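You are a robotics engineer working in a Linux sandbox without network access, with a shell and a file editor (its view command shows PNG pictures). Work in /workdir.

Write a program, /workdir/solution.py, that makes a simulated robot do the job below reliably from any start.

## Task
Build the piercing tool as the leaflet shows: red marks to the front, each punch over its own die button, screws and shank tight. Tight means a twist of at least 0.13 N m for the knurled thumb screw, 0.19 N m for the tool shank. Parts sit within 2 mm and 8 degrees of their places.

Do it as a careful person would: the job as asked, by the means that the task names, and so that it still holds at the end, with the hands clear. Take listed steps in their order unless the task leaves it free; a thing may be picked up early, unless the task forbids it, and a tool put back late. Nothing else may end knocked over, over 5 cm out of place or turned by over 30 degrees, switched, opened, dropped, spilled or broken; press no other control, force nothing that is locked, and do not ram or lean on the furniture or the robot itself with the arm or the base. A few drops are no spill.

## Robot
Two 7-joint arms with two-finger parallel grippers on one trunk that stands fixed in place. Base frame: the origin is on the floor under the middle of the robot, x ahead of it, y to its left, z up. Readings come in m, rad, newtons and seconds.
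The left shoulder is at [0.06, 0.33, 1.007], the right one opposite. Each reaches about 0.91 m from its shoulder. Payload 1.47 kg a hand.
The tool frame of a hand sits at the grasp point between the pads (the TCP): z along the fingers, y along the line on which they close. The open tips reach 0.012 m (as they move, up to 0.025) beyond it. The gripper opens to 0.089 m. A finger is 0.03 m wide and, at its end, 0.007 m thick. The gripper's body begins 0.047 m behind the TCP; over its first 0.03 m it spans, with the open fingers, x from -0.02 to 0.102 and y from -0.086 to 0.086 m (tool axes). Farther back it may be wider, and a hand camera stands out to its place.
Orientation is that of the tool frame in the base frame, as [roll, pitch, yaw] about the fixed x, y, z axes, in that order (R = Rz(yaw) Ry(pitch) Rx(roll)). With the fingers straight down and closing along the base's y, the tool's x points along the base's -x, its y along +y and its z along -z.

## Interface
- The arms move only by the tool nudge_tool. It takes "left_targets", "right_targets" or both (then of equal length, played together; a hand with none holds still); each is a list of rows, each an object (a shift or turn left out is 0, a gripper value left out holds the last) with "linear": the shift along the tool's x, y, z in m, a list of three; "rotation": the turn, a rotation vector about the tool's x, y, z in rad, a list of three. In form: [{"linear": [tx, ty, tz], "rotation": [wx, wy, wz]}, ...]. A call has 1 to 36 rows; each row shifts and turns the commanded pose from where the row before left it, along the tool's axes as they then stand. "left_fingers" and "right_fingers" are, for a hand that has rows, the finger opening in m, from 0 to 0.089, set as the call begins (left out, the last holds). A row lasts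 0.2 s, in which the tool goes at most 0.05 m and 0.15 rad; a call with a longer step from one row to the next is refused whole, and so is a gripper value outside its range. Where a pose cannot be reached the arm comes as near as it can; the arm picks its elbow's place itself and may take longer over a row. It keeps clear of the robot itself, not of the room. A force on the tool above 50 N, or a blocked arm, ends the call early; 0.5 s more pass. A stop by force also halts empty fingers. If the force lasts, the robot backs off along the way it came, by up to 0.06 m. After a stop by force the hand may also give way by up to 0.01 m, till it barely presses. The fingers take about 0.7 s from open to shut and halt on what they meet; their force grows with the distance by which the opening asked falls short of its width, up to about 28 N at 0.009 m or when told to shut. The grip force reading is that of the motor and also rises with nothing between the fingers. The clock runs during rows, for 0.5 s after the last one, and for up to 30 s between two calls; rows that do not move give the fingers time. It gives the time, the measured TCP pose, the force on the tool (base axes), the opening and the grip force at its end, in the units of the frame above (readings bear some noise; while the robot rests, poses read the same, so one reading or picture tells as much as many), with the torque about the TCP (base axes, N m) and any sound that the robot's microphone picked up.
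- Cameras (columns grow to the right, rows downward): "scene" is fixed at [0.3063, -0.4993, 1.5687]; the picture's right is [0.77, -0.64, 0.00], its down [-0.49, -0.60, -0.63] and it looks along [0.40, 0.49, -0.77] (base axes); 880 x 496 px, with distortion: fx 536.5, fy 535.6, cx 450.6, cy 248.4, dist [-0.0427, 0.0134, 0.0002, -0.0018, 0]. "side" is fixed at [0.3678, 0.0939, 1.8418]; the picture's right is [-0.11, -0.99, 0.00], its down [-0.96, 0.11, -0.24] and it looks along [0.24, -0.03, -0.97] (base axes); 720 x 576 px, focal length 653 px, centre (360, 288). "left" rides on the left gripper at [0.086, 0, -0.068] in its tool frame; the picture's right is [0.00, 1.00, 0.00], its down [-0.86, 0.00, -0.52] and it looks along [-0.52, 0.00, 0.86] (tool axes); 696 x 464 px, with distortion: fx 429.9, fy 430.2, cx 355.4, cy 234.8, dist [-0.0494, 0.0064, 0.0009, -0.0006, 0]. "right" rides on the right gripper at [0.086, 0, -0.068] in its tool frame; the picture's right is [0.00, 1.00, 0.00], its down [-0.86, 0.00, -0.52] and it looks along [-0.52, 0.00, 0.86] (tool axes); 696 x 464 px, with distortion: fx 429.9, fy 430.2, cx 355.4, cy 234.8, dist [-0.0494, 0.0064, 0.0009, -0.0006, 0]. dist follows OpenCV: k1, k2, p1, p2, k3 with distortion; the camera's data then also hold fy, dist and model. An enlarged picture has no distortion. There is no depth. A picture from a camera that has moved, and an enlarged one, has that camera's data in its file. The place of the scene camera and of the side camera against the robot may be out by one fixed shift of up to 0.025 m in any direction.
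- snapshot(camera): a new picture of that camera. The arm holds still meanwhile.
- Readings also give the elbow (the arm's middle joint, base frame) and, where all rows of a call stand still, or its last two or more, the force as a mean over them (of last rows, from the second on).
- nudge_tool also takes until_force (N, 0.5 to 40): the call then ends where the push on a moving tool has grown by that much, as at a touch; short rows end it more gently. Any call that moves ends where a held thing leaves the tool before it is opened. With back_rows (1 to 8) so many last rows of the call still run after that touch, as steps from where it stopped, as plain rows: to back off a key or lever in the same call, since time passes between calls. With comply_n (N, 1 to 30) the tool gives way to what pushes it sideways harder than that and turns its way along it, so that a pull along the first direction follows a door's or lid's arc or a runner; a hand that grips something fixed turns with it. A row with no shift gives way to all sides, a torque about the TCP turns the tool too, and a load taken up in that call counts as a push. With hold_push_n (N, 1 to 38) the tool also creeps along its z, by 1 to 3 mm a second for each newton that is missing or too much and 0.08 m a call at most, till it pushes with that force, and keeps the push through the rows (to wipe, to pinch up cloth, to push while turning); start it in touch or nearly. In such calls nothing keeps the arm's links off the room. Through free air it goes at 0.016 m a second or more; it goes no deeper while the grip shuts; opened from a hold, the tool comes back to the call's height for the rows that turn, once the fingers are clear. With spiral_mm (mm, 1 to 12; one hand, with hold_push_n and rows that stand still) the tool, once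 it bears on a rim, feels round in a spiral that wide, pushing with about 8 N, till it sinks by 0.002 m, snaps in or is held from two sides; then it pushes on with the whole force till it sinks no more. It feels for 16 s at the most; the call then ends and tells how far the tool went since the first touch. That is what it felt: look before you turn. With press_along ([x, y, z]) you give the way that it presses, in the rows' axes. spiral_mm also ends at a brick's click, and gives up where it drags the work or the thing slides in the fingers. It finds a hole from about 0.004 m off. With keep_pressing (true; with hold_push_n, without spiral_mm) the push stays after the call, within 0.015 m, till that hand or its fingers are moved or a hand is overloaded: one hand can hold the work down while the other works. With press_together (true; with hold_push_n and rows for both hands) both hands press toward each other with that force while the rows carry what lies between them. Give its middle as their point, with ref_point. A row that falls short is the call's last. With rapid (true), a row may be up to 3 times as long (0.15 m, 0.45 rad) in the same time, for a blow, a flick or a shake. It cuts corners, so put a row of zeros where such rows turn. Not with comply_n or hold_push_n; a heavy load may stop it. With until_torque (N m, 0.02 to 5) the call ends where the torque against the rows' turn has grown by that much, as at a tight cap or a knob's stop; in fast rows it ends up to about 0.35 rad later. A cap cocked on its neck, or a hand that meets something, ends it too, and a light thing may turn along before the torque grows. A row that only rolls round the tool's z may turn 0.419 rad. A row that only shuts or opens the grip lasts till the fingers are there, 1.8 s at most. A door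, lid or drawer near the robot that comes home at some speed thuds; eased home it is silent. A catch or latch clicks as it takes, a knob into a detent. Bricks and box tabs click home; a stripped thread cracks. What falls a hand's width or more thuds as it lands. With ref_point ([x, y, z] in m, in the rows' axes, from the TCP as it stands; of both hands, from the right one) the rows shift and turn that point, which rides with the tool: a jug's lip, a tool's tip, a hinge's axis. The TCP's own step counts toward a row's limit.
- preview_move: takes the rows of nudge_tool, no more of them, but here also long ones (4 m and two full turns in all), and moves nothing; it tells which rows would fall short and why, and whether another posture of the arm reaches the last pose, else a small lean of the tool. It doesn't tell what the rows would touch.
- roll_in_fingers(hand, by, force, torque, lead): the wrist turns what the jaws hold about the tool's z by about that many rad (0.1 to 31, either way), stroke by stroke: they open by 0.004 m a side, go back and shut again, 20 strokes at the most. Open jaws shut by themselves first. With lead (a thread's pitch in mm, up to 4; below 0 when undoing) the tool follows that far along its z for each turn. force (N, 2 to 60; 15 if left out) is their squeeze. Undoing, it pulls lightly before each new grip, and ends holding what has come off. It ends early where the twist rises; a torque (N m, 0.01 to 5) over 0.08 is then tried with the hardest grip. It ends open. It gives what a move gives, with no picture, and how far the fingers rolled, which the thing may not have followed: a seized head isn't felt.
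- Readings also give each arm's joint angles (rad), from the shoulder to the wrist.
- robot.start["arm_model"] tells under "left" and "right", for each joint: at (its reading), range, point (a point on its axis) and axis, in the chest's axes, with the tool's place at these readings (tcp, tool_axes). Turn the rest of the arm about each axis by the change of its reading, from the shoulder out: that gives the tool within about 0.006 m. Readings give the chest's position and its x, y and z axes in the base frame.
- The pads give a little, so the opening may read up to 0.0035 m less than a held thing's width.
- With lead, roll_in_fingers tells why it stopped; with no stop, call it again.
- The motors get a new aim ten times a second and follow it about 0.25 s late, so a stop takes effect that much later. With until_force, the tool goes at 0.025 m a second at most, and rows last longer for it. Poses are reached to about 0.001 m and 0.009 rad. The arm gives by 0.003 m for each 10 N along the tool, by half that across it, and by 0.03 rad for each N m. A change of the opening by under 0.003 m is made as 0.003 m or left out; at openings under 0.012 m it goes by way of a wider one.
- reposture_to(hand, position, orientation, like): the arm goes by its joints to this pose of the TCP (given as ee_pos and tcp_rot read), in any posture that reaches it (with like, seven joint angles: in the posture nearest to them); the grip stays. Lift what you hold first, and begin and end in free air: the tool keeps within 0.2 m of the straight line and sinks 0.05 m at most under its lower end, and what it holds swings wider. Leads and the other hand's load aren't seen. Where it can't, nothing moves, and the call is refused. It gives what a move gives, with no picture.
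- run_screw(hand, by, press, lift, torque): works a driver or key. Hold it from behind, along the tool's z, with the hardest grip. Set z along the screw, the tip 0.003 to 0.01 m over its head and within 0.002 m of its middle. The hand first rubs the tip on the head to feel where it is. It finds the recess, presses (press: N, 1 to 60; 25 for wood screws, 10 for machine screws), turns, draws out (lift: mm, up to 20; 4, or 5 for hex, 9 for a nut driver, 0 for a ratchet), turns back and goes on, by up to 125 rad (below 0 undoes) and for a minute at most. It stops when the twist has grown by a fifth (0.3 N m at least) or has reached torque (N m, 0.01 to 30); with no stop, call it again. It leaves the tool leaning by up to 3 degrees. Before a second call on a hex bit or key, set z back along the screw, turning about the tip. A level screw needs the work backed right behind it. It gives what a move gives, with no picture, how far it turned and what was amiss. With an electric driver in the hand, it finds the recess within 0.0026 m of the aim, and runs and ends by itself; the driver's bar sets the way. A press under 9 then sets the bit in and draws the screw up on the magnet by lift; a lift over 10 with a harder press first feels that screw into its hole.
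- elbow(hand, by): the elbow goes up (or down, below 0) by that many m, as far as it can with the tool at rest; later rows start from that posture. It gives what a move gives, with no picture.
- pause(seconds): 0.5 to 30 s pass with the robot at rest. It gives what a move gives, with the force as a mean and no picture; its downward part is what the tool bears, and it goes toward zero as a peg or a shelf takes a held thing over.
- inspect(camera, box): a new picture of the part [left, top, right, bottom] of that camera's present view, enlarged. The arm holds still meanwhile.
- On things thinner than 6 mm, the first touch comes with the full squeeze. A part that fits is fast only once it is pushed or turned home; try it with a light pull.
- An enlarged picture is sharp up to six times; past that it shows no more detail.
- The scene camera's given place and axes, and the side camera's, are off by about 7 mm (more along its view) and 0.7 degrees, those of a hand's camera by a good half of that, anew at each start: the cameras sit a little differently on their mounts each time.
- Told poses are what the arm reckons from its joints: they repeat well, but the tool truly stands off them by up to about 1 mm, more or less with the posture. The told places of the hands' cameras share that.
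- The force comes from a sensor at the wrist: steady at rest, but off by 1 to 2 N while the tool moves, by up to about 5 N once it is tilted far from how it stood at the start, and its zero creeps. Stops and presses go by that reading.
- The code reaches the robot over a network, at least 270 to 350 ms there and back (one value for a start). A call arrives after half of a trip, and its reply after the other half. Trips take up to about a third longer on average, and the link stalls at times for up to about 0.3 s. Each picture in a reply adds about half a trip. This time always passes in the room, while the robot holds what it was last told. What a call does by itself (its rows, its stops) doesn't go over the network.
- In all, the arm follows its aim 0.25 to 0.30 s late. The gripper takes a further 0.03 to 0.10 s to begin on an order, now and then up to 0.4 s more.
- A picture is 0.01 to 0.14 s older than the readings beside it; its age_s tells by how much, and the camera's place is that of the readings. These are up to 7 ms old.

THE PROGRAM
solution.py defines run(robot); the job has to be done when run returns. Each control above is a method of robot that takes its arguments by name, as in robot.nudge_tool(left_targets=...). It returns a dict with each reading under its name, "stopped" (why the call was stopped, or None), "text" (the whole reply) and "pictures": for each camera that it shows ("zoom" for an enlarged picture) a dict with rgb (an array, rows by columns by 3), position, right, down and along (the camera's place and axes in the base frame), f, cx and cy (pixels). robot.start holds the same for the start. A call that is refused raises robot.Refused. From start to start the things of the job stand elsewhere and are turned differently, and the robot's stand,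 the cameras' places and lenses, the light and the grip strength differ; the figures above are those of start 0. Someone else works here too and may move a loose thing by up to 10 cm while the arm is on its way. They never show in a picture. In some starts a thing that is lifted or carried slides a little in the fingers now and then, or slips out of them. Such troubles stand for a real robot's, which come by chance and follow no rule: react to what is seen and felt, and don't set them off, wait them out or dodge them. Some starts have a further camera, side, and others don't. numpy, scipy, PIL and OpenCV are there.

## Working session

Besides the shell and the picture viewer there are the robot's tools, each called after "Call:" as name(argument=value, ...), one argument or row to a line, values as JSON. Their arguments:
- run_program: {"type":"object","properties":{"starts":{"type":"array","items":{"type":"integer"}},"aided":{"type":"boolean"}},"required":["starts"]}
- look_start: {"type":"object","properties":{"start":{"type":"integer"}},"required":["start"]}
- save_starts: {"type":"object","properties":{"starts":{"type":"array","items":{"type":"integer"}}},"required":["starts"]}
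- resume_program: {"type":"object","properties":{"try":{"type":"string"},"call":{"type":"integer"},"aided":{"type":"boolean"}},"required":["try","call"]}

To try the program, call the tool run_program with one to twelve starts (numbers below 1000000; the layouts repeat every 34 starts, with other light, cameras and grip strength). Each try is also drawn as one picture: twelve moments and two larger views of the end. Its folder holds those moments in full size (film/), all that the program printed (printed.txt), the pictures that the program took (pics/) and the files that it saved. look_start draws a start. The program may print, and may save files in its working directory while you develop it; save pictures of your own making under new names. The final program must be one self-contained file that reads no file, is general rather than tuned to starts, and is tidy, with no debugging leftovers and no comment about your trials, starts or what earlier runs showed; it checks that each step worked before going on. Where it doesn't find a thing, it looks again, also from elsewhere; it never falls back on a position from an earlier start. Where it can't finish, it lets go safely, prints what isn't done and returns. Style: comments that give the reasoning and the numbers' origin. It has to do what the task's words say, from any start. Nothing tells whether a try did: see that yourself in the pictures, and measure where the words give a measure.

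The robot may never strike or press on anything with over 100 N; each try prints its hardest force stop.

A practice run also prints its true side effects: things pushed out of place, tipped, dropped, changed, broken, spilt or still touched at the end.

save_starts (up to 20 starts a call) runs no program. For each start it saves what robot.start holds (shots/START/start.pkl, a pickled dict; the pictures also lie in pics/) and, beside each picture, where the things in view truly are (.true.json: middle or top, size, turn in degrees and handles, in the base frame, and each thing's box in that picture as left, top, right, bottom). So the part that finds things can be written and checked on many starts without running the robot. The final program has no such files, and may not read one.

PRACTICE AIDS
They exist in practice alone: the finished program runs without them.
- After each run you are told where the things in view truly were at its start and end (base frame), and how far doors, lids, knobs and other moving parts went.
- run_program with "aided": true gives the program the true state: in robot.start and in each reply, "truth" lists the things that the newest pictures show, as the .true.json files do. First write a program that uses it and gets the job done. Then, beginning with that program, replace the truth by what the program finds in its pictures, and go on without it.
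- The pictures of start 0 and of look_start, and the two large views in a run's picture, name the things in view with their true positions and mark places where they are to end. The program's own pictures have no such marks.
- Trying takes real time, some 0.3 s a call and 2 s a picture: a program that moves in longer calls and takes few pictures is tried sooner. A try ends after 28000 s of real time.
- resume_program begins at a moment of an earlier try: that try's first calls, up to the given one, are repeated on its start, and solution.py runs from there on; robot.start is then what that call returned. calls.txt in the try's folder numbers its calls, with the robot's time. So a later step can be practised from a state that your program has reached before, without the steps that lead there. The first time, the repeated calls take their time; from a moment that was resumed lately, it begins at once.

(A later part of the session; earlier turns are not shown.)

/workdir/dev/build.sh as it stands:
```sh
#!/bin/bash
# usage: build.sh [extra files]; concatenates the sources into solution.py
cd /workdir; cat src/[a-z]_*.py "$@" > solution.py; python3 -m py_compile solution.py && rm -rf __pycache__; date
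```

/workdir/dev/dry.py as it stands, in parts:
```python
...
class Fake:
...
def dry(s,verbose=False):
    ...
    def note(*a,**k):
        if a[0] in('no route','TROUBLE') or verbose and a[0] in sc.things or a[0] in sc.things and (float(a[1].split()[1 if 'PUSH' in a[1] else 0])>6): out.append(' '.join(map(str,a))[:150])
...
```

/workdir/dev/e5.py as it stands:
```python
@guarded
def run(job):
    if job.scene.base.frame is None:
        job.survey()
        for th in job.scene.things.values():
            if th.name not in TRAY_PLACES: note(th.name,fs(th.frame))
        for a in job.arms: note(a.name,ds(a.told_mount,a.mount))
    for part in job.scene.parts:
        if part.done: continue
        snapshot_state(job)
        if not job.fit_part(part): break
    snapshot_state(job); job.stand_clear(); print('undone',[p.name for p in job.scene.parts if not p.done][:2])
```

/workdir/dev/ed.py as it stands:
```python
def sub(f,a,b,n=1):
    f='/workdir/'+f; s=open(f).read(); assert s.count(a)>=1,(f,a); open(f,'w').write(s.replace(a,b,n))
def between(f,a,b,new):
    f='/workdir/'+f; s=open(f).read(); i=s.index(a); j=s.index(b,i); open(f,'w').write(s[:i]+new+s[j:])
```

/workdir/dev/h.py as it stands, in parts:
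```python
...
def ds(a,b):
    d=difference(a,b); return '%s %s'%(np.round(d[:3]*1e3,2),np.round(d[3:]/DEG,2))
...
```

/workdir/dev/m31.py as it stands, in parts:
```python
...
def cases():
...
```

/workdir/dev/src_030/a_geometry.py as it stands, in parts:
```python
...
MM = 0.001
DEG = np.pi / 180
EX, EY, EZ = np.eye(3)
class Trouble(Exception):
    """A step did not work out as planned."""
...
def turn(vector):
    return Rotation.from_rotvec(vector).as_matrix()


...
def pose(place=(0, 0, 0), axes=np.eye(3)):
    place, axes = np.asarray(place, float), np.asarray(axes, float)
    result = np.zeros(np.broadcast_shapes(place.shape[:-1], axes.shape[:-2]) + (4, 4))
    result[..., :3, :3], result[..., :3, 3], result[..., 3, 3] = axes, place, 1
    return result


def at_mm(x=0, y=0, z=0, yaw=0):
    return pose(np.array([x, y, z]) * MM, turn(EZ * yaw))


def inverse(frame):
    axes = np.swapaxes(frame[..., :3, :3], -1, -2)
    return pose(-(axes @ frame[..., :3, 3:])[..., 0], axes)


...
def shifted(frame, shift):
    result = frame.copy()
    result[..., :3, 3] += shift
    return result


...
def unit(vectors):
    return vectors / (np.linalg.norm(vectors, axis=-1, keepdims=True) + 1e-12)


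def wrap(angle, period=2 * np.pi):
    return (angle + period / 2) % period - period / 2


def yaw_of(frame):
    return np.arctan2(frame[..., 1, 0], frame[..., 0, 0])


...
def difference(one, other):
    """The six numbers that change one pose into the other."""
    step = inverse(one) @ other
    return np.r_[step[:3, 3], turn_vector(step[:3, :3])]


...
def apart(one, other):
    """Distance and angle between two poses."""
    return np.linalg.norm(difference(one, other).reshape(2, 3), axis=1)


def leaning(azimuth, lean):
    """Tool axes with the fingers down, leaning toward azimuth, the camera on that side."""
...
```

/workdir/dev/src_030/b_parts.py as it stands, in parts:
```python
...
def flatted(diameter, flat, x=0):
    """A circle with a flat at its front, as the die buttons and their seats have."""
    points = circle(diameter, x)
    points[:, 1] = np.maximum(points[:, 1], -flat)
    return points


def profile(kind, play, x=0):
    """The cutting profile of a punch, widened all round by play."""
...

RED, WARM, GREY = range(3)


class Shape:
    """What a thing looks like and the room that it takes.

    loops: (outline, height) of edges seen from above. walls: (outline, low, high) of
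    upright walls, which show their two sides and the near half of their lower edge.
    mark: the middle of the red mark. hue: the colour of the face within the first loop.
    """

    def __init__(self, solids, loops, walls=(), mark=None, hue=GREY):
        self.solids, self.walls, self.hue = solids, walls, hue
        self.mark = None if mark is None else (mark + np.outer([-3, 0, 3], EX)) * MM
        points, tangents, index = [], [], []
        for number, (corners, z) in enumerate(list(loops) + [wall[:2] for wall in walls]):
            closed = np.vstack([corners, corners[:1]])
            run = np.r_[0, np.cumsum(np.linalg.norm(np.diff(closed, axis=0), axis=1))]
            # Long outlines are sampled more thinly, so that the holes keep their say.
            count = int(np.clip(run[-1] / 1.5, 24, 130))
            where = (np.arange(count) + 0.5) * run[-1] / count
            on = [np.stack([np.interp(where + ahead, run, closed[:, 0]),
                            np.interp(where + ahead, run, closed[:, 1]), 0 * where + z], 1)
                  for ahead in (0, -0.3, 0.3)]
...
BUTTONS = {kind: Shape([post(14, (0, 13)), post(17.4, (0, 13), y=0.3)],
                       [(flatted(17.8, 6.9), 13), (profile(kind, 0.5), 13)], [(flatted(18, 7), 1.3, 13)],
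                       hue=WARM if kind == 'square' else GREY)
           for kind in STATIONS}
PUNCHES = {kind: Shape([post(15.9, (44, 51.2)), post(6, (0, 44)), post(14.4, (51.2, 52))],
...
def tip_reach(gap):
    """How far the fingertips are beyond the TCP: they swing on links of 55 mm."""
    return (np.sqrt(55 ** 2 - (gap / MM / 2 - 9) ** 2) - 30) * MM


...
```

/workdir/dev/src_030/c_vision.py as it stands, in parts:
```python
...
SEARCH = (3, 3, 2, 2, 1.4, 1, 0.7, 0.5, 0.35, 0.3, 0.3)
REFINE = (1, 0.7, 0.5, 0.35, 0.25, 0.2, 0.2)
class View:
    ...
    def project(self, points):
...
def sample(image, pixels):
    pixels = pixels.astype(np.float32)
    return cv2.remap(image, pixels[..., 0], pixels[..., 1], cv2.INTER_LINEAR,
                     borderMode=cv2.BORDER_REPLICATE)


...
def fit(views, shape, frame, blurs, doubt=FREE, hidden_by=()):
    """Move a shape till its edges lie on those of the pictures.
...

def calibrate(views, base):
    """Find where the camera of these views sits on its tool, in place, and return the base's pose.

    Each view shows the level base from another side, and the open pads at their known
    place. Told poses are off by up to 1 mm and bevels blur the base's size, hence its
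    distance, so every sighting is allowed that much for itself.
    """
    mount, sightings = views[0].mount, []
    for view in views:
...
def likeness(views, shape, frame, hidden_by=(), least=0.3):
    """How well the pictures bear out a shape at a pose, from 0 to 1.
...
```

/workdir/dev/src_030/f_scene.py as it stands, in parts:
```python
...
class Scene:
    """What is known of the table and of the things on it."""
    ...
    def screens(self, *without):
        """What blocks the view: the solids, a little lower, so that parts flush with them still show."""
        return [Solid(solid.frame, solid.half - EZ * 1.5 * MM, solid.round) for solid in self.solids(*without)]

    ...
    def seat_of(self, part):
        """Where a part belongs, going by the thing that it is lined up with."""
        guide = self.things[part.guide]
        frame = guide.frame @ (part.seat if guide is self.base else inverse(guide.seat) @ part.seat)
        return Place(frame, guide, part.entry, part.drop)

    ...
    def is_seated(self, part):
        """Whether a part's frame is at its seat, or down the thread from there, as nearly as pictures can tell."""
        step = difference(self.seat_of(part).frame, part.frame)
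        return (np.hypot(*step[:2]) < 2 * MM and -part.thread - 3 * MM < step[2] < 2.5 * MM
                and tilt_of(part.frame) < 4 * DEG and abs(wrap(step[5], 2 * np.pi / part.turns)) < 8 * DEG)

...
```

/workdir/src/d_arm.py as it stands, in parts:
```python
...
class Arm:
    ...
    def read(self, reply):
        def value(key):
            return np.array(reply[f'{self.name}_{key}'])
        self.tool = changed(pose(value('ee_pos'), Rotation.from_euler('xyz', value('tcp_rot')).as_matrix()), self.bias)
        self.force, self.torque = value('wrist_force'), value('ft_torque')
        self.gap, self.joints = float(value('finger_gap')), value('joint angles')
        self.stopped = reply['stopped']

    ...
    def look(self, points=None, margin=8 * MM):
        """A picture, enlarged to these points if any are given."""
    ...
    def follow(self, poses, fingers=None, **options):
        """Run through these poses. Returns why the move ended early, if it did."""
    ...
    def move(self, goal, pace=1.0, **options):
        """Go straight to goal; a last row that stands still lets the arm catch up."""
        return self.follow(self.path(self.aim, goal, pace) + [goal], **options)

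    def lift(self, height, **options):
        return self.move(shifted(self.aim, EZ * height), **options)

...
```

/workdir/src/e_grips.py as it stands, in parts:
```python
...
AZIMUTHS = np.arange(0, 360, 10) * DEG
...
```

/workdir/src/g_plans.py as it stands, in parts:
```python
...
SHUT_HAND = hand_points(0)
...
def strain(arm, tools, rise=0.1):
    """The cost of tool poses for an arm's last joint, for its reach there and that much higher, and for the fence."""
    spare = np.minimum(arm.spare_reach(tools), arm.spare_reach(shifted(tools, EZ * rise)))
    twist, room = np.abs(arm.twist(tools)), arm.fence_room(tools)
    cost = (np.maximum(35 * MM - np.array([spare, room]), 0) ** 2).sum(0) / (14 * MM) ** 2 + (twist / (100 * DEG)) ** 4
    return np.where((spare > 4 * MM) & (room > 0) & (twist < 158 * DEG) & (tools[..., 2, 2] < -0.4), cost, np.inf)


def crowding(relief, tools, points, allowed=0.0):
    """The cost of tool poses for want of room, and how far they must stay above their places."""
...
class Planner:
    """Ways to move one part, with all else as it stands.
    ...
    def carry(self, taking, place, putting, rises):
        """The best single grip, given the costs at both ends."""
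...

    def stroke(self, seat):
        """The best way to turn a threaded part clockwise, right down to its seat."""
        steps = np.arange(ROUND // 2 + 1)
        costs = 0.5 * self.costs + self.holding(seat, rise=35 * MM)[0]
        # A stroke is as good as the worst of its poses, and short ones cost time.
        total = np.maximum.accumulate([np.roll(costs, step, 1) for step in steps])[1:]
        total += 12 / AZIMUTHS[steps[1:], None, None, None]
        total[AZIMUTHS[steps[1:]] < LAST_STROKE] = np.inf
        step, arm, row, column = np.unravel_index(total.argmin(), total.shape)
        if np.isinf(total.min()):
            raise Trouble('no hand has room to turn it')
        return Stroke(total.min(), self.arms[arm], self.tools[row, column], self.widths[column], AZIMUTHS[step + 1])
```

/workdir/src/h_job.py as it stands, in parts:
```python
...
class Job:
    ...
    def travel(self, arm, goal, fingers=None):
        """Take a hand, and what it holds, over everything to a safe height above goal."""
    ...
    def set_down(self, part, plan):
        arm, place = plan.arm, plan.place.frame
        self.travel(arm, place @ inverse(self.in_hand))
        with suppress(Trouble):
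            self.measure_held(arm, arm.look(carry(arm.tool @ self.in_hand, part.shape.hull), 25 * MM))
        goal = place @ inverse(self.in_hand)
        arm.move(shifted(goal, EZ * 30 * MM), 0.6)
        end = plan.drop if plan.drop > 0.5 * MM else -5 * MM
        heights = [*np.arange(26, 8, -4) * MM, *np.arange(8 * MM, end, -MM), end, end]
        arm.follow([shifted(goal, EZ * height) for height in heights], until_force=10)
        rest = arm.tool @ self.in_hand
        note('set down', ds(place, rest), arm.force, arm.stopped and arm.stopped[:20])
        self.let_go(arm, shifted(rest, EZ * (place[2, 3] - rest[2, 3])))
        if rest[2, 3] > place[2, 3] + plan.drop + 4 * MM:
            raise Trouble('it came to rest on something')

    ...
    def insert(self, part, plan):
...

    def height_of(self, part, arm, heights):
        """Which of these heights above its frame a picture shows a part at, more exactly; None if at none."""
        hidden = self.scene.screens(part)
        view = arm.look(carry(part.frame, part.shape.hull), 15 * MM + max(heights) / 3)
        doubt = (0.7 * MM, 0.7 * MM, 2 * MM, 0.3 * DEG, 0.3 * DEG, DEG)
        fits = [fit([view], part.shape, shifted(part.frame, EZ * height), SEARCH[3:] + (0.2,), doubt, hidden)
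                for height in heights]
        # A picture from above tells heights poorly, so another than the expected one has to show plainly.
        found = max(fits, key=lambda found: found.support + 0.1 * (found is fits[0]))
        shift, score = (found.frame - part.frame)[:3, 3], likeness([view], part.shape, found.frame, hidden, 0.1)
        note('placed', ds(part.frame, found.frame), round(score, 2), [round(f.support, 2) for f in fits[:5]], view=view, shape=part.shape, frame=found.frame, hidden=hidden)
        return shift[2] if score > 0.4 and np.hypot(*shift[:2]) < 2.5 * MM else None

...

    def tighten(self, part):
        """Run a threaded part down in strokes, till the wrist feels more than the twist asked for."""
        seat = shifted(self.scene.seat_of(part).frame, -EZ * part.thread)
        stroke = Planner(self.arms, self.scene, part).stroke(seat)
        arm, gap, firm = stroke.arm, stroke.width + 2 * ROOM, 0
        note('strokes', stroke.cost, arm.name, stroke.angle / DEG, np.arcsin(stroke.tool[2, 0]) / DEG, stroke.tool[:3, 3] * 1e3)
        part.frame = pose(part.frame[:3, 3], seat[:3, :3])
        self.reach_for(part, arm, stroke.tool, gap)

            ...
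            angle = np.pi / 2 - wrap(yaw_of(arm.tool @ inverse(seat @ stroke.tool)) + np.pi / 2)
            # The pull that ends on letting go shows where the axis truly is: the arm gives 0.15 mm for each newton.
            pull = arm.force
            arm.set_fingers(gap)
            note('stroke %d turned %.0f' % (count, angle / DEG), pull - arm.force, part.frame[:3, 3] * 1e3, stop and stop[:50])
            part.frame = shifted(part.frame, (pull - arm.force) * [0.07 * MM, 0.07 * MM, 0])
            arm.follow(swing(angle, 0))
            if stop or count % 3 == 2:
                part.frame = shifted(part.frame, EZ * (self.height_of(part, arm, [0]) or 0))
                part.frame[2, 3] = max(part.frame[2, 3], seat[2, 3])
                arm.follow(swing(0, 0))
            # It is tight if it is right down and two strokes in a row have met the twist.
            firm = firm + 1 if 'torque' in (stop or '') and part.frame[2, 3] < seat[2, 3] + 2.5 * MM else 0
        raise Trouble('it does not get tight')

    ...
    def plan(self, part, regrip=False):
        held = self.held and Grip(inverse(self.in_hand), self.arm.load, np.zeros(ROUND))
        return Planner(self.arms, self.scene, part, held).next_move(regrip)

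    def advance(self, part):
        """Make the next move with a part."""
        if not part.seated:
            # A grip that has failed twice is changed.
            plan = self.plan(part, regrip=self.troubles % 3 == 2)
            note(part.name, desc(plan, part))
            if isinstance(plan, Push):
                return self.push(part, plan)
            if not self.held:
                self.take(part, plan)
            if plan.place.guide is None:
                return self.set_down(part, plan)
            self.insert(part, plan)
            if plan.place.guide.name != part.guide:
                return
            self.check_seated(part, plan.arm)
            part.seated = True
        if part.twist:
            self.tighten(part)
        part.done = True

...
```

```bash
cd /workdir; cat > /tmp/ed1.py <<'EOF'
exec(open('/workdir/dev/ed.py').read())
sub('src/b_parts.py','''    mark: the middle of the red mark. hue: the colour of the face within the first loop.
    """

    def __init__(self, solids, loops, walls=(), mark=None, hue=GREY):
        self.solids, self.walls, self.hue = solids, walls, hue
''','''    mark: the middle of the red mark. hue: the colour of the face within the first loop.
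    lines: the ends of short, straight edges on that face, which tell how it is turned.
    """

    def __init__(self, solids, loops, walls=(), mark=None, hue=GREY, lines=()):
        self.solids, self.walls, self.hue = solids, walls, hue
        self.lines = [np.insert(ends, 2, loops[0][1], 1) * MM for ends in lines]
''')
sub('src/b_parts.py','''RED, WARM, GREY = range(3)
''','''def straight_sides(outline):
    """The ends of an outline's straight sides."""
    sides = np.stack([outline, np.roll(outline, 1, 0)], 1)
    return list(sides[np.linalg.norm(sides[:, 0] - sides[:, 1], axis=1) > 4])


RED, WARM, GREY = range(3)
''')
sub('src/b_parts.py','''[(flatted(18, 7), 1.3, 13)],
                       hue=WARM if kind == 'square' else GREY)''','''[(flatted(18, 7), 1.3, 13)],
                       hue=WARM if kind == 'square' else GREY,
                       lines=[[(-4.8, -6.3), (4.8, -6.3)]] + straight_sides(profile(kind, 0.6)))''')
sub('src/c_vision.py','''def calibrate(views, base):''','''def turned_to_lines(view, shape, frame):
    """A frame turned about its z till the shape's lines, each averaged along its length, look sharpest."""
    frames = [frame @ at_mm(yaw=yaw) for yaw in np.arange(-15, 15, 0.5) * DEG]
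    total = 0
    for start, end in shape.lines:
        across = np.outer(np.arange(-0.6, 0.6, 0.07) * MM, unit(np.cross(EZ, end - start)))
        strip = np.linspace(start, end, 29)[2:-2, None] + across
        tones = np.array([sample(view.tone, view.project(carry(turned, strip))).mean(0) for turned in frames])
        sharpness = (np.diff(tones, axis=1) ** 2).sum((1, 2)) + 1e-9
        total += sharpness / sharpness.mean()
    return frames[np.argmax(total)] if shape.lines else frame


def calibrate(views, base):''')
EOF
python3 /tmp/ed1.py; cat > dev/m33.py <<'EOF'
__name__='x'; exec(open('/workdir/dev/m31.py').read())
for run,V,n,name,yaw in cases():
    v=V[n]; sc=Scene()
    for k,f in v.things.items(): sc.things[k].frame=f
    part=sc.things[name]; seat=sc.seat_of(part).frame; hid=sc.screens(part)
    doubt=(0.7*MM,0.7*MM,2*MM,0.3*DEG,0.3*DEG,DEG); out=[]
    for h in np.arange(0,part.entry,4*MM):
        f=fit([v],part.shape,shifted(seat,EZ*h),SEARCH[3:]+(0.2,),doubt,hid)
        t=turned_to_lines(v,part.shape,f.frame)
        f=fit([v],part.shape,t,REFINE[1:],doubt,hid); out.append((f,t))
    b=max(out,key=lambda o:o[0].support+0.1*(o is out[0]))
    print(run[5:],n,name[:5],'true',yaw,'got %.1f'%(difference(seat,b[1])[5]/DEG),ds(seat,b[0].frame),[round(o[0].support,2) for o in out],'%.2f'%likeness([v],part.shape,b[0].frame,hid,0.1))
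EOF
python3 dev/m33.py | sed 's/np.float64//g'
```

```text
031_start1 146 round true 7.0 got 6.4 [-0.76  0.89  3.88] [-0.04 -0.03  6.48] [(0.66), (0.83), (0.7), (0.61)] 0.89
031_start1 171 squar true -5.0 got -4.5 [-0.1   0.39 -0.03] [-0.01 -0.01 -4.57] [(0.72), (0.74), (0.37), (0.45)] 0.89
031_start1 197 oblon true -4.0 got -4.0 [ 0.27  0.43 -0.18] [-0.02  0.01 -4.11] [(0.74), (0.68), (0.58), (0.44)] 0.89
031_start1 221 trian true -4.0 got -5.0 [-0.07  0.92  0.03] [-0.04 -0.   -4.98] [(0.76), (0.8), (0.72), (0.65)] 0.87
033_start1 140 round true 5.0 got 4.5 [-0.69  0.63  4.44] [-0.03 -0.03  4.49] [(0.7), (0.82), (0.77), (0.56)] 0.86
033_start1 150 round true 3.0 got 3.1 [-0.6  -0.76 -0.11] [ 0.03 -0.03  3.03] [(0.74), (0.73), (0.58), (0.56)] 0.87
033_start1 169 squar true 0.0 got -0.0 [-0.17 -0.07 -0.31] [ 0.   -0.01 -0.01] [(0.81), (0.73), (0.74), (0.55)] 0.90
033_start1 179 squar true 0.0 got 0.5 [-0.07 -0.57  0.54] [ 0.03 -0.    0.59] [(0.74), (0.81), (0.74), (0.68)] 0.91
033_start1 201 oblon true -8.0 got -8.0 [0.16 0.49 0.13] [-0.02  0.01 -8.02] [(0.78), (0.66), (0.6), (0.46)] 0.91
033_start1 211 oblon true -7.0 got -7.1 [-0.15 -0.34  0.34] [ 0.01 -0.01 -7.05] [(0.75), (0.75), (0.68), (0.49)] 0.91
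033_start1 235 trian true -8.0 got -8.1 [0.29 0.28 3.58] [-0.01  0.01 -8.06] [(0.7), (0.82), (0.74), (0.64)] 0.88
033_start1 245 trian true -5.0 got -6.1 [0.04 0.05 0.34] [-0.    0.   -5.99] [(0.79), (0.76), (0.72), (0.73)] 0.89
034_start1 142 round true -5.0 got -4.5 [-0.33  0.   -0.29] [ 0.   -0.01 -4.52] [(0.75), (0.82), (0.65), (0.62)] 0.88
034_start1 146 round true -2.0 got -2.6 [-0.13 -0.1  -0.24] [ 0.01 -0.01 -2.58] [(0.74), (0.7), (0.77), (0.57)] 0.87
034_start1 150 round true -1.0 got -1.5 [-0.05  0.03 -0.14] [ 0.   -0.   -1.52] [(0.75), (0.77), (0.75), (0.57)] 0.87
034_start1 170 squar true 2.0 got 1.6 [ 0.06 -0.33 -0.31] [0.01 0.01 1.63] [(0.75), (0.71), (0.38), (0.47)] 0.89
034_start1 174 squar true 4.0 got 3.5 [ 0.09 -0.11 -0.54] [0.01 0.   3.56] [(0.74), (0.71), (0.42), (0.49)] 0.89
034_start1 178 squar true 3.0 got 3.0 [ 0.02 -0.07 -0.92] [ 0.01 -0.01  3.03] [(0.73), (0.72), (0.42), (0.46)] 0.90
034_start1 201 oblon true -5.0 got -5.1 [ 0.03 -0.14 -0.19] [-0.   -0.01 -5.03] [(0.71), (0.75), (0.76), (0.43)] 0.90
034_start1 205 oblon true -3.0 got -3.0 [ 0.09 -0.25 -0.1 ] [ 0.   -0.   -3.04] [(0.72), (0.78), (0.77), (0.38)] 0.90
034_start1 209 oblon true -1.0 got -1.0 [ 0.06 -0.34 -0.66] [ 0.02  0.   -1.  ] [(0.79), (0.78), (0.79), (0.42)] 0.89
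034_start1 232 trian true -7.0 got -6.6 [ 0.33  0.47 -0.38] [-0.02  0.01 -6.63] [(0.81), (0.8), (0.77), (0.66)] 0.91
034_start1 236 trian true -2.0 got -1.5 [0.6  0.97 0.07] [-0.04  0.02 -1.47] [(0.81), (0.72), (0.84), (0.66)] 0.89
034_start1 240 trian true -1.0 got -0.9 [0.48 1.1  0.2 ] [-0.05  0.02 -0.91] [(0.82), (0.76), (0.81), (0.64)] 0.90
028_start1 160 round true nan got 10.5 [ 0.13  0.7  -0.2 ] [-0.03  0.01 10.45] [(0.71), (0.72), (0.63), (0.61)] 0.83
028_start3 227 round true nan got 6.0 [-0.56  0.98 -0.18] [-0.04 -0.02  6.02] [(0.7), (0.49), (0.51), (0.67)] 0.88
028_start3 302 squar true nan got -1.6 [-0.84  0.7  -0.28] [-0.03 -0.03 -1.55] [(0.65), (0.45), (0.36), (0.5)] 0.85
028_start3 353 oblon true nan got -4.5 [-0.3   0.3  -0.07] [-0.01 -0.01 -4.57] [(0.56), (0.57), (0.42), (0.33)] 0.76
028_start3 375 trian true nan got -5.5 [ 0.11  0.82 -0.27] [-0.03  0.   -5.59] [(0.64), (0.44), (0.55), (0.65)] 0.82
```

```bash
cd /workdir; cat > /tmp/ed1.py <<'EOF'
exec(open('/workdir/dev/ed.py').read())
sub('src/f_scene.py','2 * np.pi / part.turns)) < 8 * DEG)','2 * np.pi / part.turns)) < 15 * DEG)')
sub('src/g_plans.py','''    def stroke(self, seat):''','''    def touch(self):
        """The arm, and its pose in the part's frame, that stand the shut fingertips' edge on the part's top."""
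        axes = leaning(AZIMUTHS[3:16, None], np.arange(20, 55, 5) * DEG)
        tools = pose(2 * self.part.shape.middle * EZ - axes @ [-15.5 * MM, 0, tip_reach(0) + 0.5 * MM], axes)
        poses = shifted(self.part.frame @ tools, EZ * 3 * MM).reshape(-1, 4, 4)
        # A hand that is there already is preferred. It needs room to turn a step either way.
        costs = [strain(arm, poses) + 3 * arm.parked + np.linalg.norm((poses - arm.aim)[:, :3, :3], axis=(1, 2))
                 for arm in self.arms] + crowding(self.relief, poses, SHUT_HAND)[0]
        costs = ndimage.maximum_filter1d(costs.reshape((2,) + axes.shape[:2]), 3, axis=1)
        arm, row, column = np.unravel_index(costs.argmin(), costs.shape)
        if np.isinf(costs.min()):
            raise Trouble('no hand has room to press it')
        return self.arms[arm], tools[row, column]

    def stroke(self, seat):''')
between('src/h_job.py','    def height_of(self','    def tighten(self','''    def locate(self, part, arm, heights=(0,)):
        """Where a picture shows a part that should be at its frame, or at one of these heights above it."""
        hidden = self.scene.screens(part)
        view = arm.look(carry(part.frame, part.shape.hull), 15 * MM + max(heights) / 3)
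        doubt = (0.7 * MM, 0.7 * MM, 2 * MM, 0.3 * DEG, 0.3 * DEG, DEG)
        fits = [fit([view], part.shape, shifted(part.frame, EZ * height), SEARCH[3:] + (0.2,), doubt, hidden)
                for height in heights]
        # A picture from above tells heights poorly, so another than the expected one has to show plainly.
        frame = turned_to_lines(view, part.shape, max(fits, key=lambda found: found.support + 0.1 * (found is fits[0])).frame)
        score = likeness([view], part.shape, frame, hidden, 0.1)
        note('placed', ds(part.frame, frame), round(score, 2), [round(f.support, 2) for f in fits[:5]], view=view, shape=part.shape, frame=frame, hidden=hidden)
        if score < 0.4 or np.hypot(*(frame - part.frame)[:2, 3]) > 2.5 * MM:
            raise Trouble('it is not seen in its seat')
        return frame

    def check_seated(self, part, arm):
        if self.locate(part, arm, np.arange(0, part.entry, 4 * MM))[2, 3] > part.frame[2, 3] + 2.5 * MM:
            raise Trouble('it has not gone right down')

    def square_up(self, part):
        """Feel that a button is right down, and turn it back under the fingertips if it spun as it dropped.

        Its flat leaves it about 10 degrees of play each way, which is more than the job allows.
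        """
        arm, tool = Planner(self.arms, self.scene, part).touch()
        down = False
        for _ in range(7):
            self.travel(arm, part.frame @ tool, 25 * MM)
            seen = self.locate(part, arm)
            error = wrap(yaw_of(seen) - yaw_of(part.frame))
            if down and abs(error) < 3.5 * DEG:
                return
            middle = pose([*seen[:2, 3], part.frame[2, 3]], part.frame[:3, :3])
            arm.move(middle @ at_mm(z=14) @ tool, fingers=0)
            # The last 4 mm press with about 4 N. The button follows two thirds of the turn.
            arm.follow([middle @ at_mm(z=z) @ tool for z in (10, 6, 3, 0, -2, -4, -4)]
                       + [middle @ at_mm(z=-4, yaw=-share * error) @ tool for share in (0.4, 0.8, 1.2, 1.5, 1.5)])
            down = abs((arm.tool @ inverse(tool) - middle)[2, 3]) < 2 * MM
            note('pressed', error / DEG, ds(middle, arm.tool @ inverse(tool)), arm.force)
            arm.lift(20 * MM)
        raise Trouble('it does not sit square in its seat')

''')
sub('src/h_job.py','''                part.frame = shifted(part.frame, EZ * (self.height_of(part, arm, [0]) or 0))
                part.frame[2, 3] = max(part.frame[2, 3], seat[2, 3])
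''','''                with suppress(Trouble):
                    part.frame[2, 3] = max(self.locate(part, arm)[2, 3], seat[2, 3])
''')
sub('src/h_job.py','''            self.check_seated(part, plan.arm)
            part.seated = True
        if part.twist:
            self.tighten(part)
''','''            if not part.shape.lines:
                self.check_seated(part, plan.arm)
            part.seated = True
        if part.shape.lines:
            self.square_up(part)
        if part.twist:
            self.tighten(part)
''')
EOF
python3 /tmp/ed1.py; cat dev/dry.py; cat dev/dryall.sh
```

```text
"""Kinematic dry run of the whole job on the true layouts: no vision, arm by least joint motion."""
exec(open('/workdir/dev/common.py').read())
def truth(s):
    T={}
    for f in glob.glob(f'/workdir/shots/{s}/pics/*.true.json'):
        for t in json.load(open(f))['things']: T.setdefault(t['name'],t)
    return T
def true_scene(sc,s):
    T=truth(s); b=T['round die button']; L=pickle.load(open('/workdir/dev/layouts.pkl','rb'))[s]
    sc.table=0.7392; sc.base.frame=pose([0.7107,np.round((L['base'][1,3]-0.03)*20)/20+0.03,0.7612],turn(-EZ*np.pi/2)); sc.things['leaflet'].frame=L['leaflet']
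    tray=pose(b['centre'],turn(EZ*b['yaw']*DEG))@at_mm(75,109,0); tray[2,3]=0.7632; sc.things['tray'].frame=tray
    for p in sc.parts:
        if not p.is_plate: p.frame=sc.tray_place(p).frame
    lev=lambda t,z: pose([*t['centre'][:2],z],turn(EZ*t['yaw']*DEG))
    sc.things['rack'].frame=lev(T['packing plate'],sc.table)@at_mm(y=128); sc.things['stand'].frame=lev(T['backing plate'],sc.table)
    for p in sc.parts:
        if p.is_plate:
            t=T[p.name]; rel=sc.relief(); best=None
            for a in range(0,360,5):
                f=pose(np.array(t['centre'])-EZ*0.0008,turn(t['tilt']*DEG*turn(a*DEG*EZ)@EX)@turn(EZ*t['yaw']*DEG))@pose(-p.shape.middle)
                r=rel.rise(f,p.shape.skin,0)
                if best is None or r<best[0]: best=r,f
            p.frame=best[1]
class Fake:
    Refused=KeyError
    def __init__(s,start): s.start=start; s.q={}; s.cmd={}; s.gap={'left':OPEN,'right':OPEN}; s.n=0; s.t=0; s.ymax=np.zeros(2); s.calls={}; s.bad=[]; s.width=0
    def bind(s,job):
        s.job=job; s.arm={a.name:a for a in job.arms}
        for a in job.arms: s.q[a.name]=a.joints; s.cmd[a.name]=a.kinematics(a.joints)[0]
    def reply(s,k,dt):
        s.n+=1; s.t+=dt+0.9; s.calls[k]=s.calls.get(k,0)+1; r={'stopped':None}
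        for h,a in s.arm.items():
            t=a.kinematics(s.q[h])[0]
            r.update({h+'_ee_pos':t[:3,3],h+'_tcp_rot':Rotation.from_matrix(t[:3,:3]).as_euler('xyz'),h+'_wrist_force':np.zeros(3),h+'_ft_torque':np.zeros(3),h+'_finger_gap':s.gap[h],h+'_joint angles':s.q[h]})
        return r
    def ik(s,h,goal,shares,q=None,damp=1e-3):
        a=s.arm[h]; q=s.q[h] if q is None else q
        for share in shares:
            t,J,p=a.kinematics(q); m=np.r_[goal[:3,3]-t[:3,3],turn_vector(goal[:3,:3]@t[:3,:3].T)]
            q=np.clip(q+share*J.T@np.linalg.solve(J@J.T+damp*np.eye(6),m),*a.ranges)
        s.q[h]=q
        if p[3:5,1].max()>max(s.ymax.max()+0.002,a.fence-0.10) and s.n>4: s.bad.append((s.n,'y',sys._getframe(1).f_code.co_name,[f.name for f in traceback.extract_stack()[-6:-3]]))
        s.ymax=np.maximum(s.ymax,p[3:5,1]); return np.abs(m).max()
    def nudge_tool(s,**k):
        h='left' if 'left_targets' in k else 'right'; rows=k[h+'_targets']
        if h+'_fingers' in k: s.gap[h]=k[h+'_fingers'] or s.width*(s.gap[h]<0.08)
        for r in rows:
            assert np.linalg.norm(r['linear'])<=0.05 and np.linalg.norm(r['rotation'])<=0.15,r
            s.cmd[h]=s.cmd[h]@pose(r['linear'],turn(r['rotation'])); m=s.ik(h,s.cmd[h],(0.2,0.4,0.7,1,1,1),damp=5e-4)
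        m=s.ik(h,s.cmd[h],(1,)*8)
        if m>1e-3: s.bad.append((s.n,h,round(m,4)))
        return s.reply('nudge',0.2*len(rows))
    def elbow(s,hand,by):
        a=s.arm[hand]; z=lambda q:a.kinematics(q)[2][3,2]
        for _ in range(200):
            q=s.q[hand]; n=np.linalg.svd(a.kinematics(q)[1])[2][-1]*0.03; best=max((q+n,q-n),key=z)
            if z(best)<z(q)+1e-4: break
            s.ik(hand,s.cmd[hand],(1,1),best)
        return s.reply('elbow',0.5)
    def reposture_to(s,hand,position,orientation,like):
        s.cmd[hand]=pose(position,Rotation.from_euler('xyz',orientation).as_matrix()); s.ik(hand,s.cmd[hand],(0.3,)*6+(1,)*6,np.array(like,float))
        return s.reply('reposture',4)
def dry(s,verbose=False):
    t0=time.time()
    ref=load_job('runs/028_start1',33)
    r=Fake(pickle.load(open(f'/workdir/shots/{s}/start.pkl','rb'))); job=Job(r); r.bind(job); sc=job.scene; true_scene(sc,s)
    for a in job.arms: a.read(r.reply('x',0)); a.aim=a.tool; a.straighten(); a.fence=sc.base.frame[1,3]+FENCE
    out=[]
    def note(*a,**k):
        if a[0] in('no route','TROUBLE') or verbose and a[0] in sc.things or a[0] in sc.things and (float(a[1].split()[1 if 'PUSH' in a[1] else 0])>6): out.append(' '.join(map(str,a))[:150])
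    globals()['note']=note
    job.sight=lambda *a:None; job.line_up=lambda part,plan:plan.place.frame; job.measure_held=lambda *a:None; job.height_of=lambda *a:0.0
    Arm.look=lambda *a,**k:None
    take=job.take
    def take2(part,plan): r.width=plan.width; take(part,plan)
    job.take=take2
    def find(part):
        arm=min(job.arms,key=lambda arm:np.linalg.norm(part.middle-arm.shoulder)-0.04*(arm is job.arm))
        job.view_from(arm,np.r_[part.middle[:2],sc.table],0.33)
        for aside,lean in ((-0.07,31),(0.07,31),(0,55)): job.view_from(arm,part.middle+aside*EY,0.25 if part.is_plate else 0.2,0,lean)
    job.find=find
    def tighten(part):
        seat=shifted(sc.seat_of(part).frame,-EZ*part.thread); st=Planner(job.arms,sc,part).stroke(seat); arm=st.arm; part.frame=seat
        job.reach_for(part,arm,st.tool,st.width+2*ROOM); q0=arm.joints
        for k in range(12):
            for a,b in ((0,st.angle),(st.angle,0)): arm.follow([pose(seat[:3,3],turn(-x*EZ)@seat[:3,:3])@st.tool for x in a+(b-a)*eased(st.angle/0.145)])
        if verbose: out.append('stroke %s %.0f %s %s'%(arm.name,st.angle/DEG,q0,arm.joints))
        job.withdraw(arm,0.03)
    job.tighten=tighten
    for part in sc.parts:
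        if FIND: find(part)
        if not job.fit_part(part): break
        if FIND: find(part)
    job.stand_clear()
    print(s,'done' if all(p.done for p in sc.parts) else 'FAILED','t %.0f'%r.t,r.calls,'ymax',r.ymax-job.left.fence,r.bad[-2:],'cpu %.0f'%(time.time()-t0)); print(*['    '+o for o in out[:40 if verbose else 12]],sep='\n',flush=True)
FIND='find' in sys.argv
if __name__=='__main__':
    for s in sys.argv[1:]:
        if s.isdigit(): dry(int(s),'v' in sys.argv)
#!/bin/bash
# usage: dryall.sh [options]; dry runs on all seen layouts, two at a time
cd /workdir; export OMP_NUM_THREADS=1 OPENBLAS_NUM_THREADS=1
python3 dev/dry.py 0 2 4 6 8 10 12 14 16 "$@" > /tmp/dryA.txt 2>&1 &
python3 dev/dry.py 1 3 5 7 9 11 13 15 "$@" > /tmp/dryB.txt 2>&1; wait
cat /tmp/dryA.txt /tmp/dryB.txt | grep -v "^[a-z ]*: " | uniq
```

```bash
cd /workdir; sed -i 's/job.height_of=lambda \*a:0.0/job.locate=lambda part,*a:part.frame/' dev/dry.py; python3 dev/dry.py 4 v | cut -c1-170 | tail -32; dev/build.sh dev/h.py dev/e5.py; cat > dev/sum.sh <<'EOF'
#!/bin/bash
# usage: sum.sh RUN  -> plans, troubles and odd calls of a harness run
cd /workdir; d=$(ls -d runs/$1* | tail -1); echo $d
grep -E "^[0-9]+ ((left|right|round|square|oblong|triangular|packing|die|stripper|punch|backing|tool) [a-z ]+ (PUSH)? ?[0-9]|TROUBLE|strokes|no route|pressed|pushed|set down|last stroke|Traceback|END)" $d/log.txt | cut -c1-${2:-150}
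grep -E "blocked|force on the tool|left the tool|thud|crack|slid" $d/trace.txt | sed -E 's/\[[^]]*\]//g' | cut -c1-220 | head -${3:-12}
tail -1 $d/trace.txt | cut -c1-12
EOF
chmod +x dev/sum.sh
```

```text
round die button: it does not sit square in its seat
round die button: it does not sit square in its seat
round die button: it does not sit square in its seat
round die button: it does not sit square in its seat
round die button: it does not sit square in its seat
round die button: it does not sit square in its seat
round die button: it does not sit square in its seat
round die button: it does not sit square in its seat
4 FAILED t 811 {'x': 2, 'reposture': 2, 'nudge': 329, 'elbow': 8} ymax [-0.27 -0.27] [] cpu 23
    left dowel pin  0.2 l az100 l20 at [ 0  0 30] w8 d0.0 spare 57 151 tw -31 -30 to [692 161 749] y0
    right dowel pin  0.5 l az70 l20 at [ 0  0 30] w8 d0.0 spare 51 65 tw -0 57 to [730  81 749] y-50
    packing plate  3.6 l az0 l15 at [21  0  5] w56 d0.0 spare 223 57 tw 97 77 to [711 130 761] y0
    die plate  2.2 l az0 l10 at [12  0  2] w56 d2.2 spare 139 53 tw 95 76 to [711 130 767] y0
    round die button  4.3 r az130 l45 at [-5  6 17] w17 d8.3 spare 263 59 tw 9 -4 to [711 173 767] y0
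    TROUBLE round die button it does not sit square in its seat
    TROUBLE round die button it does not sit square in its seat
    TROUBLE round die button it does not sit square in its seat
    TROUBLE round die button it does not sit square in its seat
    TROUBLE round die button it does not sit square in its seat
    TROUBLE round die button it does not sit square in its seat
    TROUBLE round die button it does not sit square in its seat
    TROUBLE round die button it does not sit square in its seat
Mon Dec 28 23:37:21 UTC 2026
```

```bash
cd /workdir; python3 - <<'EOF'
exec(open('/workdir/dev/ed.py').read())
sub('dev/dry.py','    job.tighten=tighten\n','''    job.tighten=tighten
    def square_up(part):
        arm,tool=Planner(job.arms,sc,part).touch(); was=job.arm.aim; job.travel(arm,part.frame@tool,0.025); arm.move(part.frame@tool); arm.lift(0.02)
        if verbose: out.append('touch %s %s'%(arm.name,np.round(apart(was,arm.aim)[1]/DEG)))
    job.square_up=square_up
''')
EOF
python3 dev/dry.py 4 v | cut -c1-170 | tail -28
```

```text
4 done t 980 {'x': 2, 'reposture': 4, 'nudge': 350, 'elbow': 11} ymax [-0.16 -0.27] [] cpu 21
    left dowel pin  0.2 l az100 l20 at [ 0  0 30] w8 d0.0 spare 57 151 tw -31 -30 to [692 161 749] y0
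    right dowel pin  0.5 l az70 l20 at [ 0  0 30] w8 d0.0 spare 51 65 tw -0 57 to [730  81 749] y-50
    packing plate  3.6 l az0 l15 at [21  0  5] w56 d0.0 spare 223 57 tw 97 77 to [711 130 761] y0
    die plate  2.2 l az0 l10 at [12  0  2] w56 d2.2 spare 139 53 tw 95 76 to [711 130 767] y0
    round die button  4.3 r az130 l45 at [-5  6 17] w17 d8.3 spare 263 59 tw 9 -4 to [711 173 767] y0
    touch right 11.0
    square die button  2.1 l az50 l0 at [0 0 6] w17 d8.2 spare 69 49 tw 16 25 to [711 150 767] y0
    touch left 66.0
    oblong die button  1.4 l az50 l10 at [1 1 9] w17 d8.2 spare 91 79 tw 13 23 to [711 110 767] y0
    touch left 22.0
    triangular die button  4.3 l az50 l45 at [ 5  6 17] w17 d8.3 spare 176 177 tw 18 37 to [711  87 767] y0
    touch left 11.0
    stripper plate  1.2 l az0 l5 at [0 0 2] w56 d0.2 spare 55 49 tw 93 75 to [711 130 780] y0
    left thumb screw  0.6 l az70 l25 at [ 1  3 43] w20 d0.0 spare 49 107 tw -5 -53 to [730 161 761] y50
    stroke left 120 [ 0.16  0.96  0.17  1.02 -0.15  1.17  0.31] [ 0.15  0.96  0.18  1.02 -0.16  1.17  0.32]
    right thumb screw  0.3 r az100 l25 at [ 0  3 43] w20 d0.0 spare 204 57 tw 21 30 to [692  99 761] y0
    stroke left 120 [ 0.18  0.69  0.25  1.56 -0.46  0.72  0.86] [ 0.17  0.7   0.27  1.56 -0.47  0.73  0.86]
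    left die spring  1.2 l az70 l30 at [ 0  0 32] w26 d0.0 spare 46 157 tw 6 51 to [711 208 761] y-30
    right die spring  0.7 r az140 l20 at [ 0  0 29] w26 d0.2 spare 90 53 tw -23 -23 to [711  52 761] y0
    punch holder  5.5 l az-10 l50 at [ 5 -1 29] w10 d0.0 spare 17 38 tw -87 96 to [711 130 817] y0
    round punch  1.5 l az70 l10 at [ 0  0 43] w16 d5.2 spare 76 61 tw 2 -76 to [711 173 785] y80
    square punch  3.5 l az30 l35 at [ 6  3 49] w16 d16.8 spare 118 142 tw 52 58 to [711 150 785] y0
    oblong punch  3.3 r az160 l45 at [-6  2 51] w16 d10.1 spare 251 70 tw -62 -54 to [711 110 785] y0
    triangular punch  2.3 l az20 l30 at [ 6  2 47] w16 d7.2 spare 59 103 tw 52 60 to [711  87 785] y0
    backing plate  0.7 l az0 l5 at [ 0  0 -3] w36 d0.0 spare 201 43 tw 75 74 to [711 130 837] y0
    tool shank  0.4 r az120 l30 at [ 0  0 20] w25 d0.0 spare 159 50 tw -4 7 to [711 130 851] y0
    stroke left 160 [ 0.22  0.81  0.28  1.14 -0.49  1.22  1.64] [ 0.23  0.81  0.26  1.14 -0.48  1.22  1.63]
```

Call:
run_program(
  starts=[4],
  aided=true,
)

```text
start 4: the program ran to its end; ended at 1772 s after 801 calls; force stops 0; side effects: none; picture: runs/035_start4/film.png
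truly, at the start (base frame, m): packing plate middle [0.557, 0.35, 0.761], turned -90.0 degrees; die plate middle [0.643, 0.35, 0.764], turned -90.0 degrees; stripper plate middle [0.729, 0.349, 0.764], turned -90.0 degrees; punch holder middle [0.825, 0.323, 0.775], turned 75.0 degrees; backing plate middle [0.553, 0.135, 0.762], turned -94.0 degrees; round die button middle [0.592, -0.022, 0.77], turned -104.0 degrees; round punch middle [0.65, -0.036, 0.772], turned -104.0 degrees; square die button middle [0.581, -0.071, 0.77], turned -104.0 degrees; square punch middle [0.638, -0.085, 0.772], turned -104.0 degrees; oblong die button middle [0.569, -0.119, 0.77], turned -104.0 degrees; oblong punch middle [0.626, -0.133, 0.772], turned -104.0 degrees; triangular die button middle [0.557, -0.168, 0.77], turned -104.0 degrees; triangular punch middle [0.614, -0.182, 0.772], turned -104.0 degrees; dowel pin middle [0.703, -0.049, 0.769], turned -104.0 degrees; die spring middle [0.762, -0.063, 0.792], turned -104.0 degrees; dowel pin middle [0.691, -0.098, 0.769], turned -104.0 degrees
truly, at the end (base frame, m): packing plate middle [0.711, 0.13, 0.765], turned -90.0 degrees; die plate middle [0.711, 0.13, 0.774], turned -90.0 degrees; stripper plate middle [0.711, 0.13, 0.787], turned -90.0 degrees; punch holder middle [0.711, 0.13, 0.835], turned -90.0 degrees; backing plate middle [0.711, 0.13, 0.842], turned -90.0 degrees; round die button middle [0.712, 0.173, 0.774], turned -89.0 degrees; round punch middle [0.711, 0.173, 0.812], turned -163.0 degrees; square die button middle [0.712, 0.15, 0.774], turned -91.0 degrees; square punch middle [0.711, 0.15, 0.812], turned -90.0 degrees; oblong die button middle [0.712, 0.11, 0.774], turned -92.0 degrees;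 oblong punch middle [0.711, 0.11, 0.812], turned -88.0 degrees; triangular die button middle [0.712, 0.087, 0.774], turned -91.0 degrees; triangular punch middle [0.711, 0.087, 0.812], turned -90.0 degrees; dowel pin middle [0.692, 0.161, 0.773], turned -90.0 degrees; die spring middle [0.711, 0.207, 0.79], turned -109.0 degrees; dowel pin middle [0.73, 0.081, 0.774], turned -144.0 degrees
square die button: it is not where it was
undone []
```

```bash
cd /workdir; dev/sum.sh 035
```

```text
runs/035_start4
38 left dowel pin  0.2 l az100 l20 at [ 0  0 30] w8 d0.0 spare 58 151 tw -32 -30 to [692 161 749] y0
55 right dowel pin  0.5 l az70 l20 at [ 0  0 30] w8 d0.0 spare 52 66 tw -1 57 to [730  81 749] y-50
78 packing plate  3.6 l az0 l15 at [21  0  5] w56 d0.0 spare 222 57 tw 98 77 to [711 130 761] y0
105 die plate  2.2 l az0 l10 at [12  0  2] w56 d2.2 spare 129 53 tw 95 75 to [711 130 767] y0
129 round die button  4.3 r az130 l45 at [-5  6 17] w17 d8.3 spare 263 59 tw 8 -5 to [711 173 767] y0
152 pressed 2.513337696997425 [-1.03  0.72 -0.69] [ 0.2   0.45 -4.  ] [-1.  -0.4  3.7]
155 square die button  3.6 l az50 l0 at [0 0 6] w17 d8.2 spare 69 49 tw 16 24 to [711 150 767] y0
161 TROUBLE square die button it is not where it was
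177 square die button  15.8 l az120 l5 at [0 0 7] w17 d0.0 spare 60 228 tw -51 -50 to [561 440 739] y30
192 set down [ 0.14  0.59 -0.56] [ 0.18 -0.25 -0.03] [-1.2 -0.7  7.7] None
194 square die button  3.6 l az50 l0 at [0 0 6] w17 d8.2 spare 213 49 tw 23 24 to [711 150 767] y0
221 pressed -0.6158271808044324 [0.24 0.21 0.34] [ 0.12 -0.29  0.63] [ 0.1 -0.8  5.6]
224 oblong die button  1.4 l az50 l10 at [1 1 9] w17 d8.2 spare 91 79 tw 13 23 to [711 110 767] y0
251 pressed -1.5762744941375177 [0.96 0.95 0.09] [ 0.44 -0.19  2.49] [-1.3 -0.6  6.1]
254 triangular die button  4.3 l az50 l45 at [ 5  6 17] w17 d8.3 spare 176 177 tw 17 37 to [711  87 767] y0
276 pressed 1.4730724941615032 [0.05 0.74 0.11] [ 0.22 -0.06 -2.28] [-0.4  0.   6.2]
282 pressed 3.5152378810725313 [0.04 1.47 0.38] [ 0.4  -0.01 -5.5 ] [-1.3 -0.8  6.1]
286 stripper plate  1.2 l az0 l5 at [0 0 2] w56 d0.2 spare 55 50 tw 94 74 to [711 130 780] y0
305 left thumb screw  0.6 l az70 l25 at [ 1  3 43] w20 d0.0 spare 49 106 tw -5 -53 to [730 161 761] y50
329 strokes 7.591619358603568 left 119.99999999999999 0.0 [ 0.    0.   64.99]
414 last stroke [ 1.1 -1.1  1.6] [ 0.18 -0.03  0.17]
416 right thumb screw  0.3 r az100 l25 at [ 0  3 43] w20 d0.0 spare 204 56 tw 21 30 to [692  99 761] y0
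438 strokes 6.871534795945626 left 119.99999999999999 14.999999999999998 [ 1.12 -6.37 68.02]
523 last stroke [ 0.8 -1.5  0.2] [0.17 0.06 0.18]
525 left die spring  1.1 l az70 l30 at [ 0  0 32] w26 d0.0 spare 47 171 tw 6 39 to [711 208 761] y-20
545 right die spring  0.8 r az140 l20 at [ 0  0 29] w26 d0.5 spare 90 53 tw -23 -23 to [711  52 761] y0
567 punch holder  4.5 l az-10 l45 at [ 4 -1 25] w10 d0.0 spare 19 41 tw -86 95 to [711 130 817] y0
597 round punch  1.5 l az70 l10 at [ 0  0 43] w16 d5.2 spare 77 59 tw 2 79 to [711 173 785] y-70
620 square punch  3.5 l az30 l35 at [ 6  3 49] w16 d16.8 spare 119 142 tw 52 57 to [711 150 785] y0
647 oblong punch  3.3 r az160 l45 at [-6  2 51] w16 d10.1 spare 250 70 tw -62 -54 to [711 110 785] y0
671 triangular punch  2.3 l az20 l30 at [ 6  2 47] w16 d7.2 spare 60 103 tw 52 60 to [711  87 785] y0
696 backing plate  0.7 l az0 l5 at [ 0  0 -3] w36 d0.0 spare 213 43 tw 74 74 to [711 130 837] y0
715 tool shank  0.4 r az120 l30 at [ 0  0 20] w25 d0.0 spare 159 50 tw -5 7 to [711 130 851] y0
734 strokes 4.976659505562566 left 160.0 14.999999999999998 [ 5.58 -3.22 39.92]
797 last stroke [-2.7  0.2  3.1] [0.08 0.11 0.3 ]
801 END
801 1771.7 n
```

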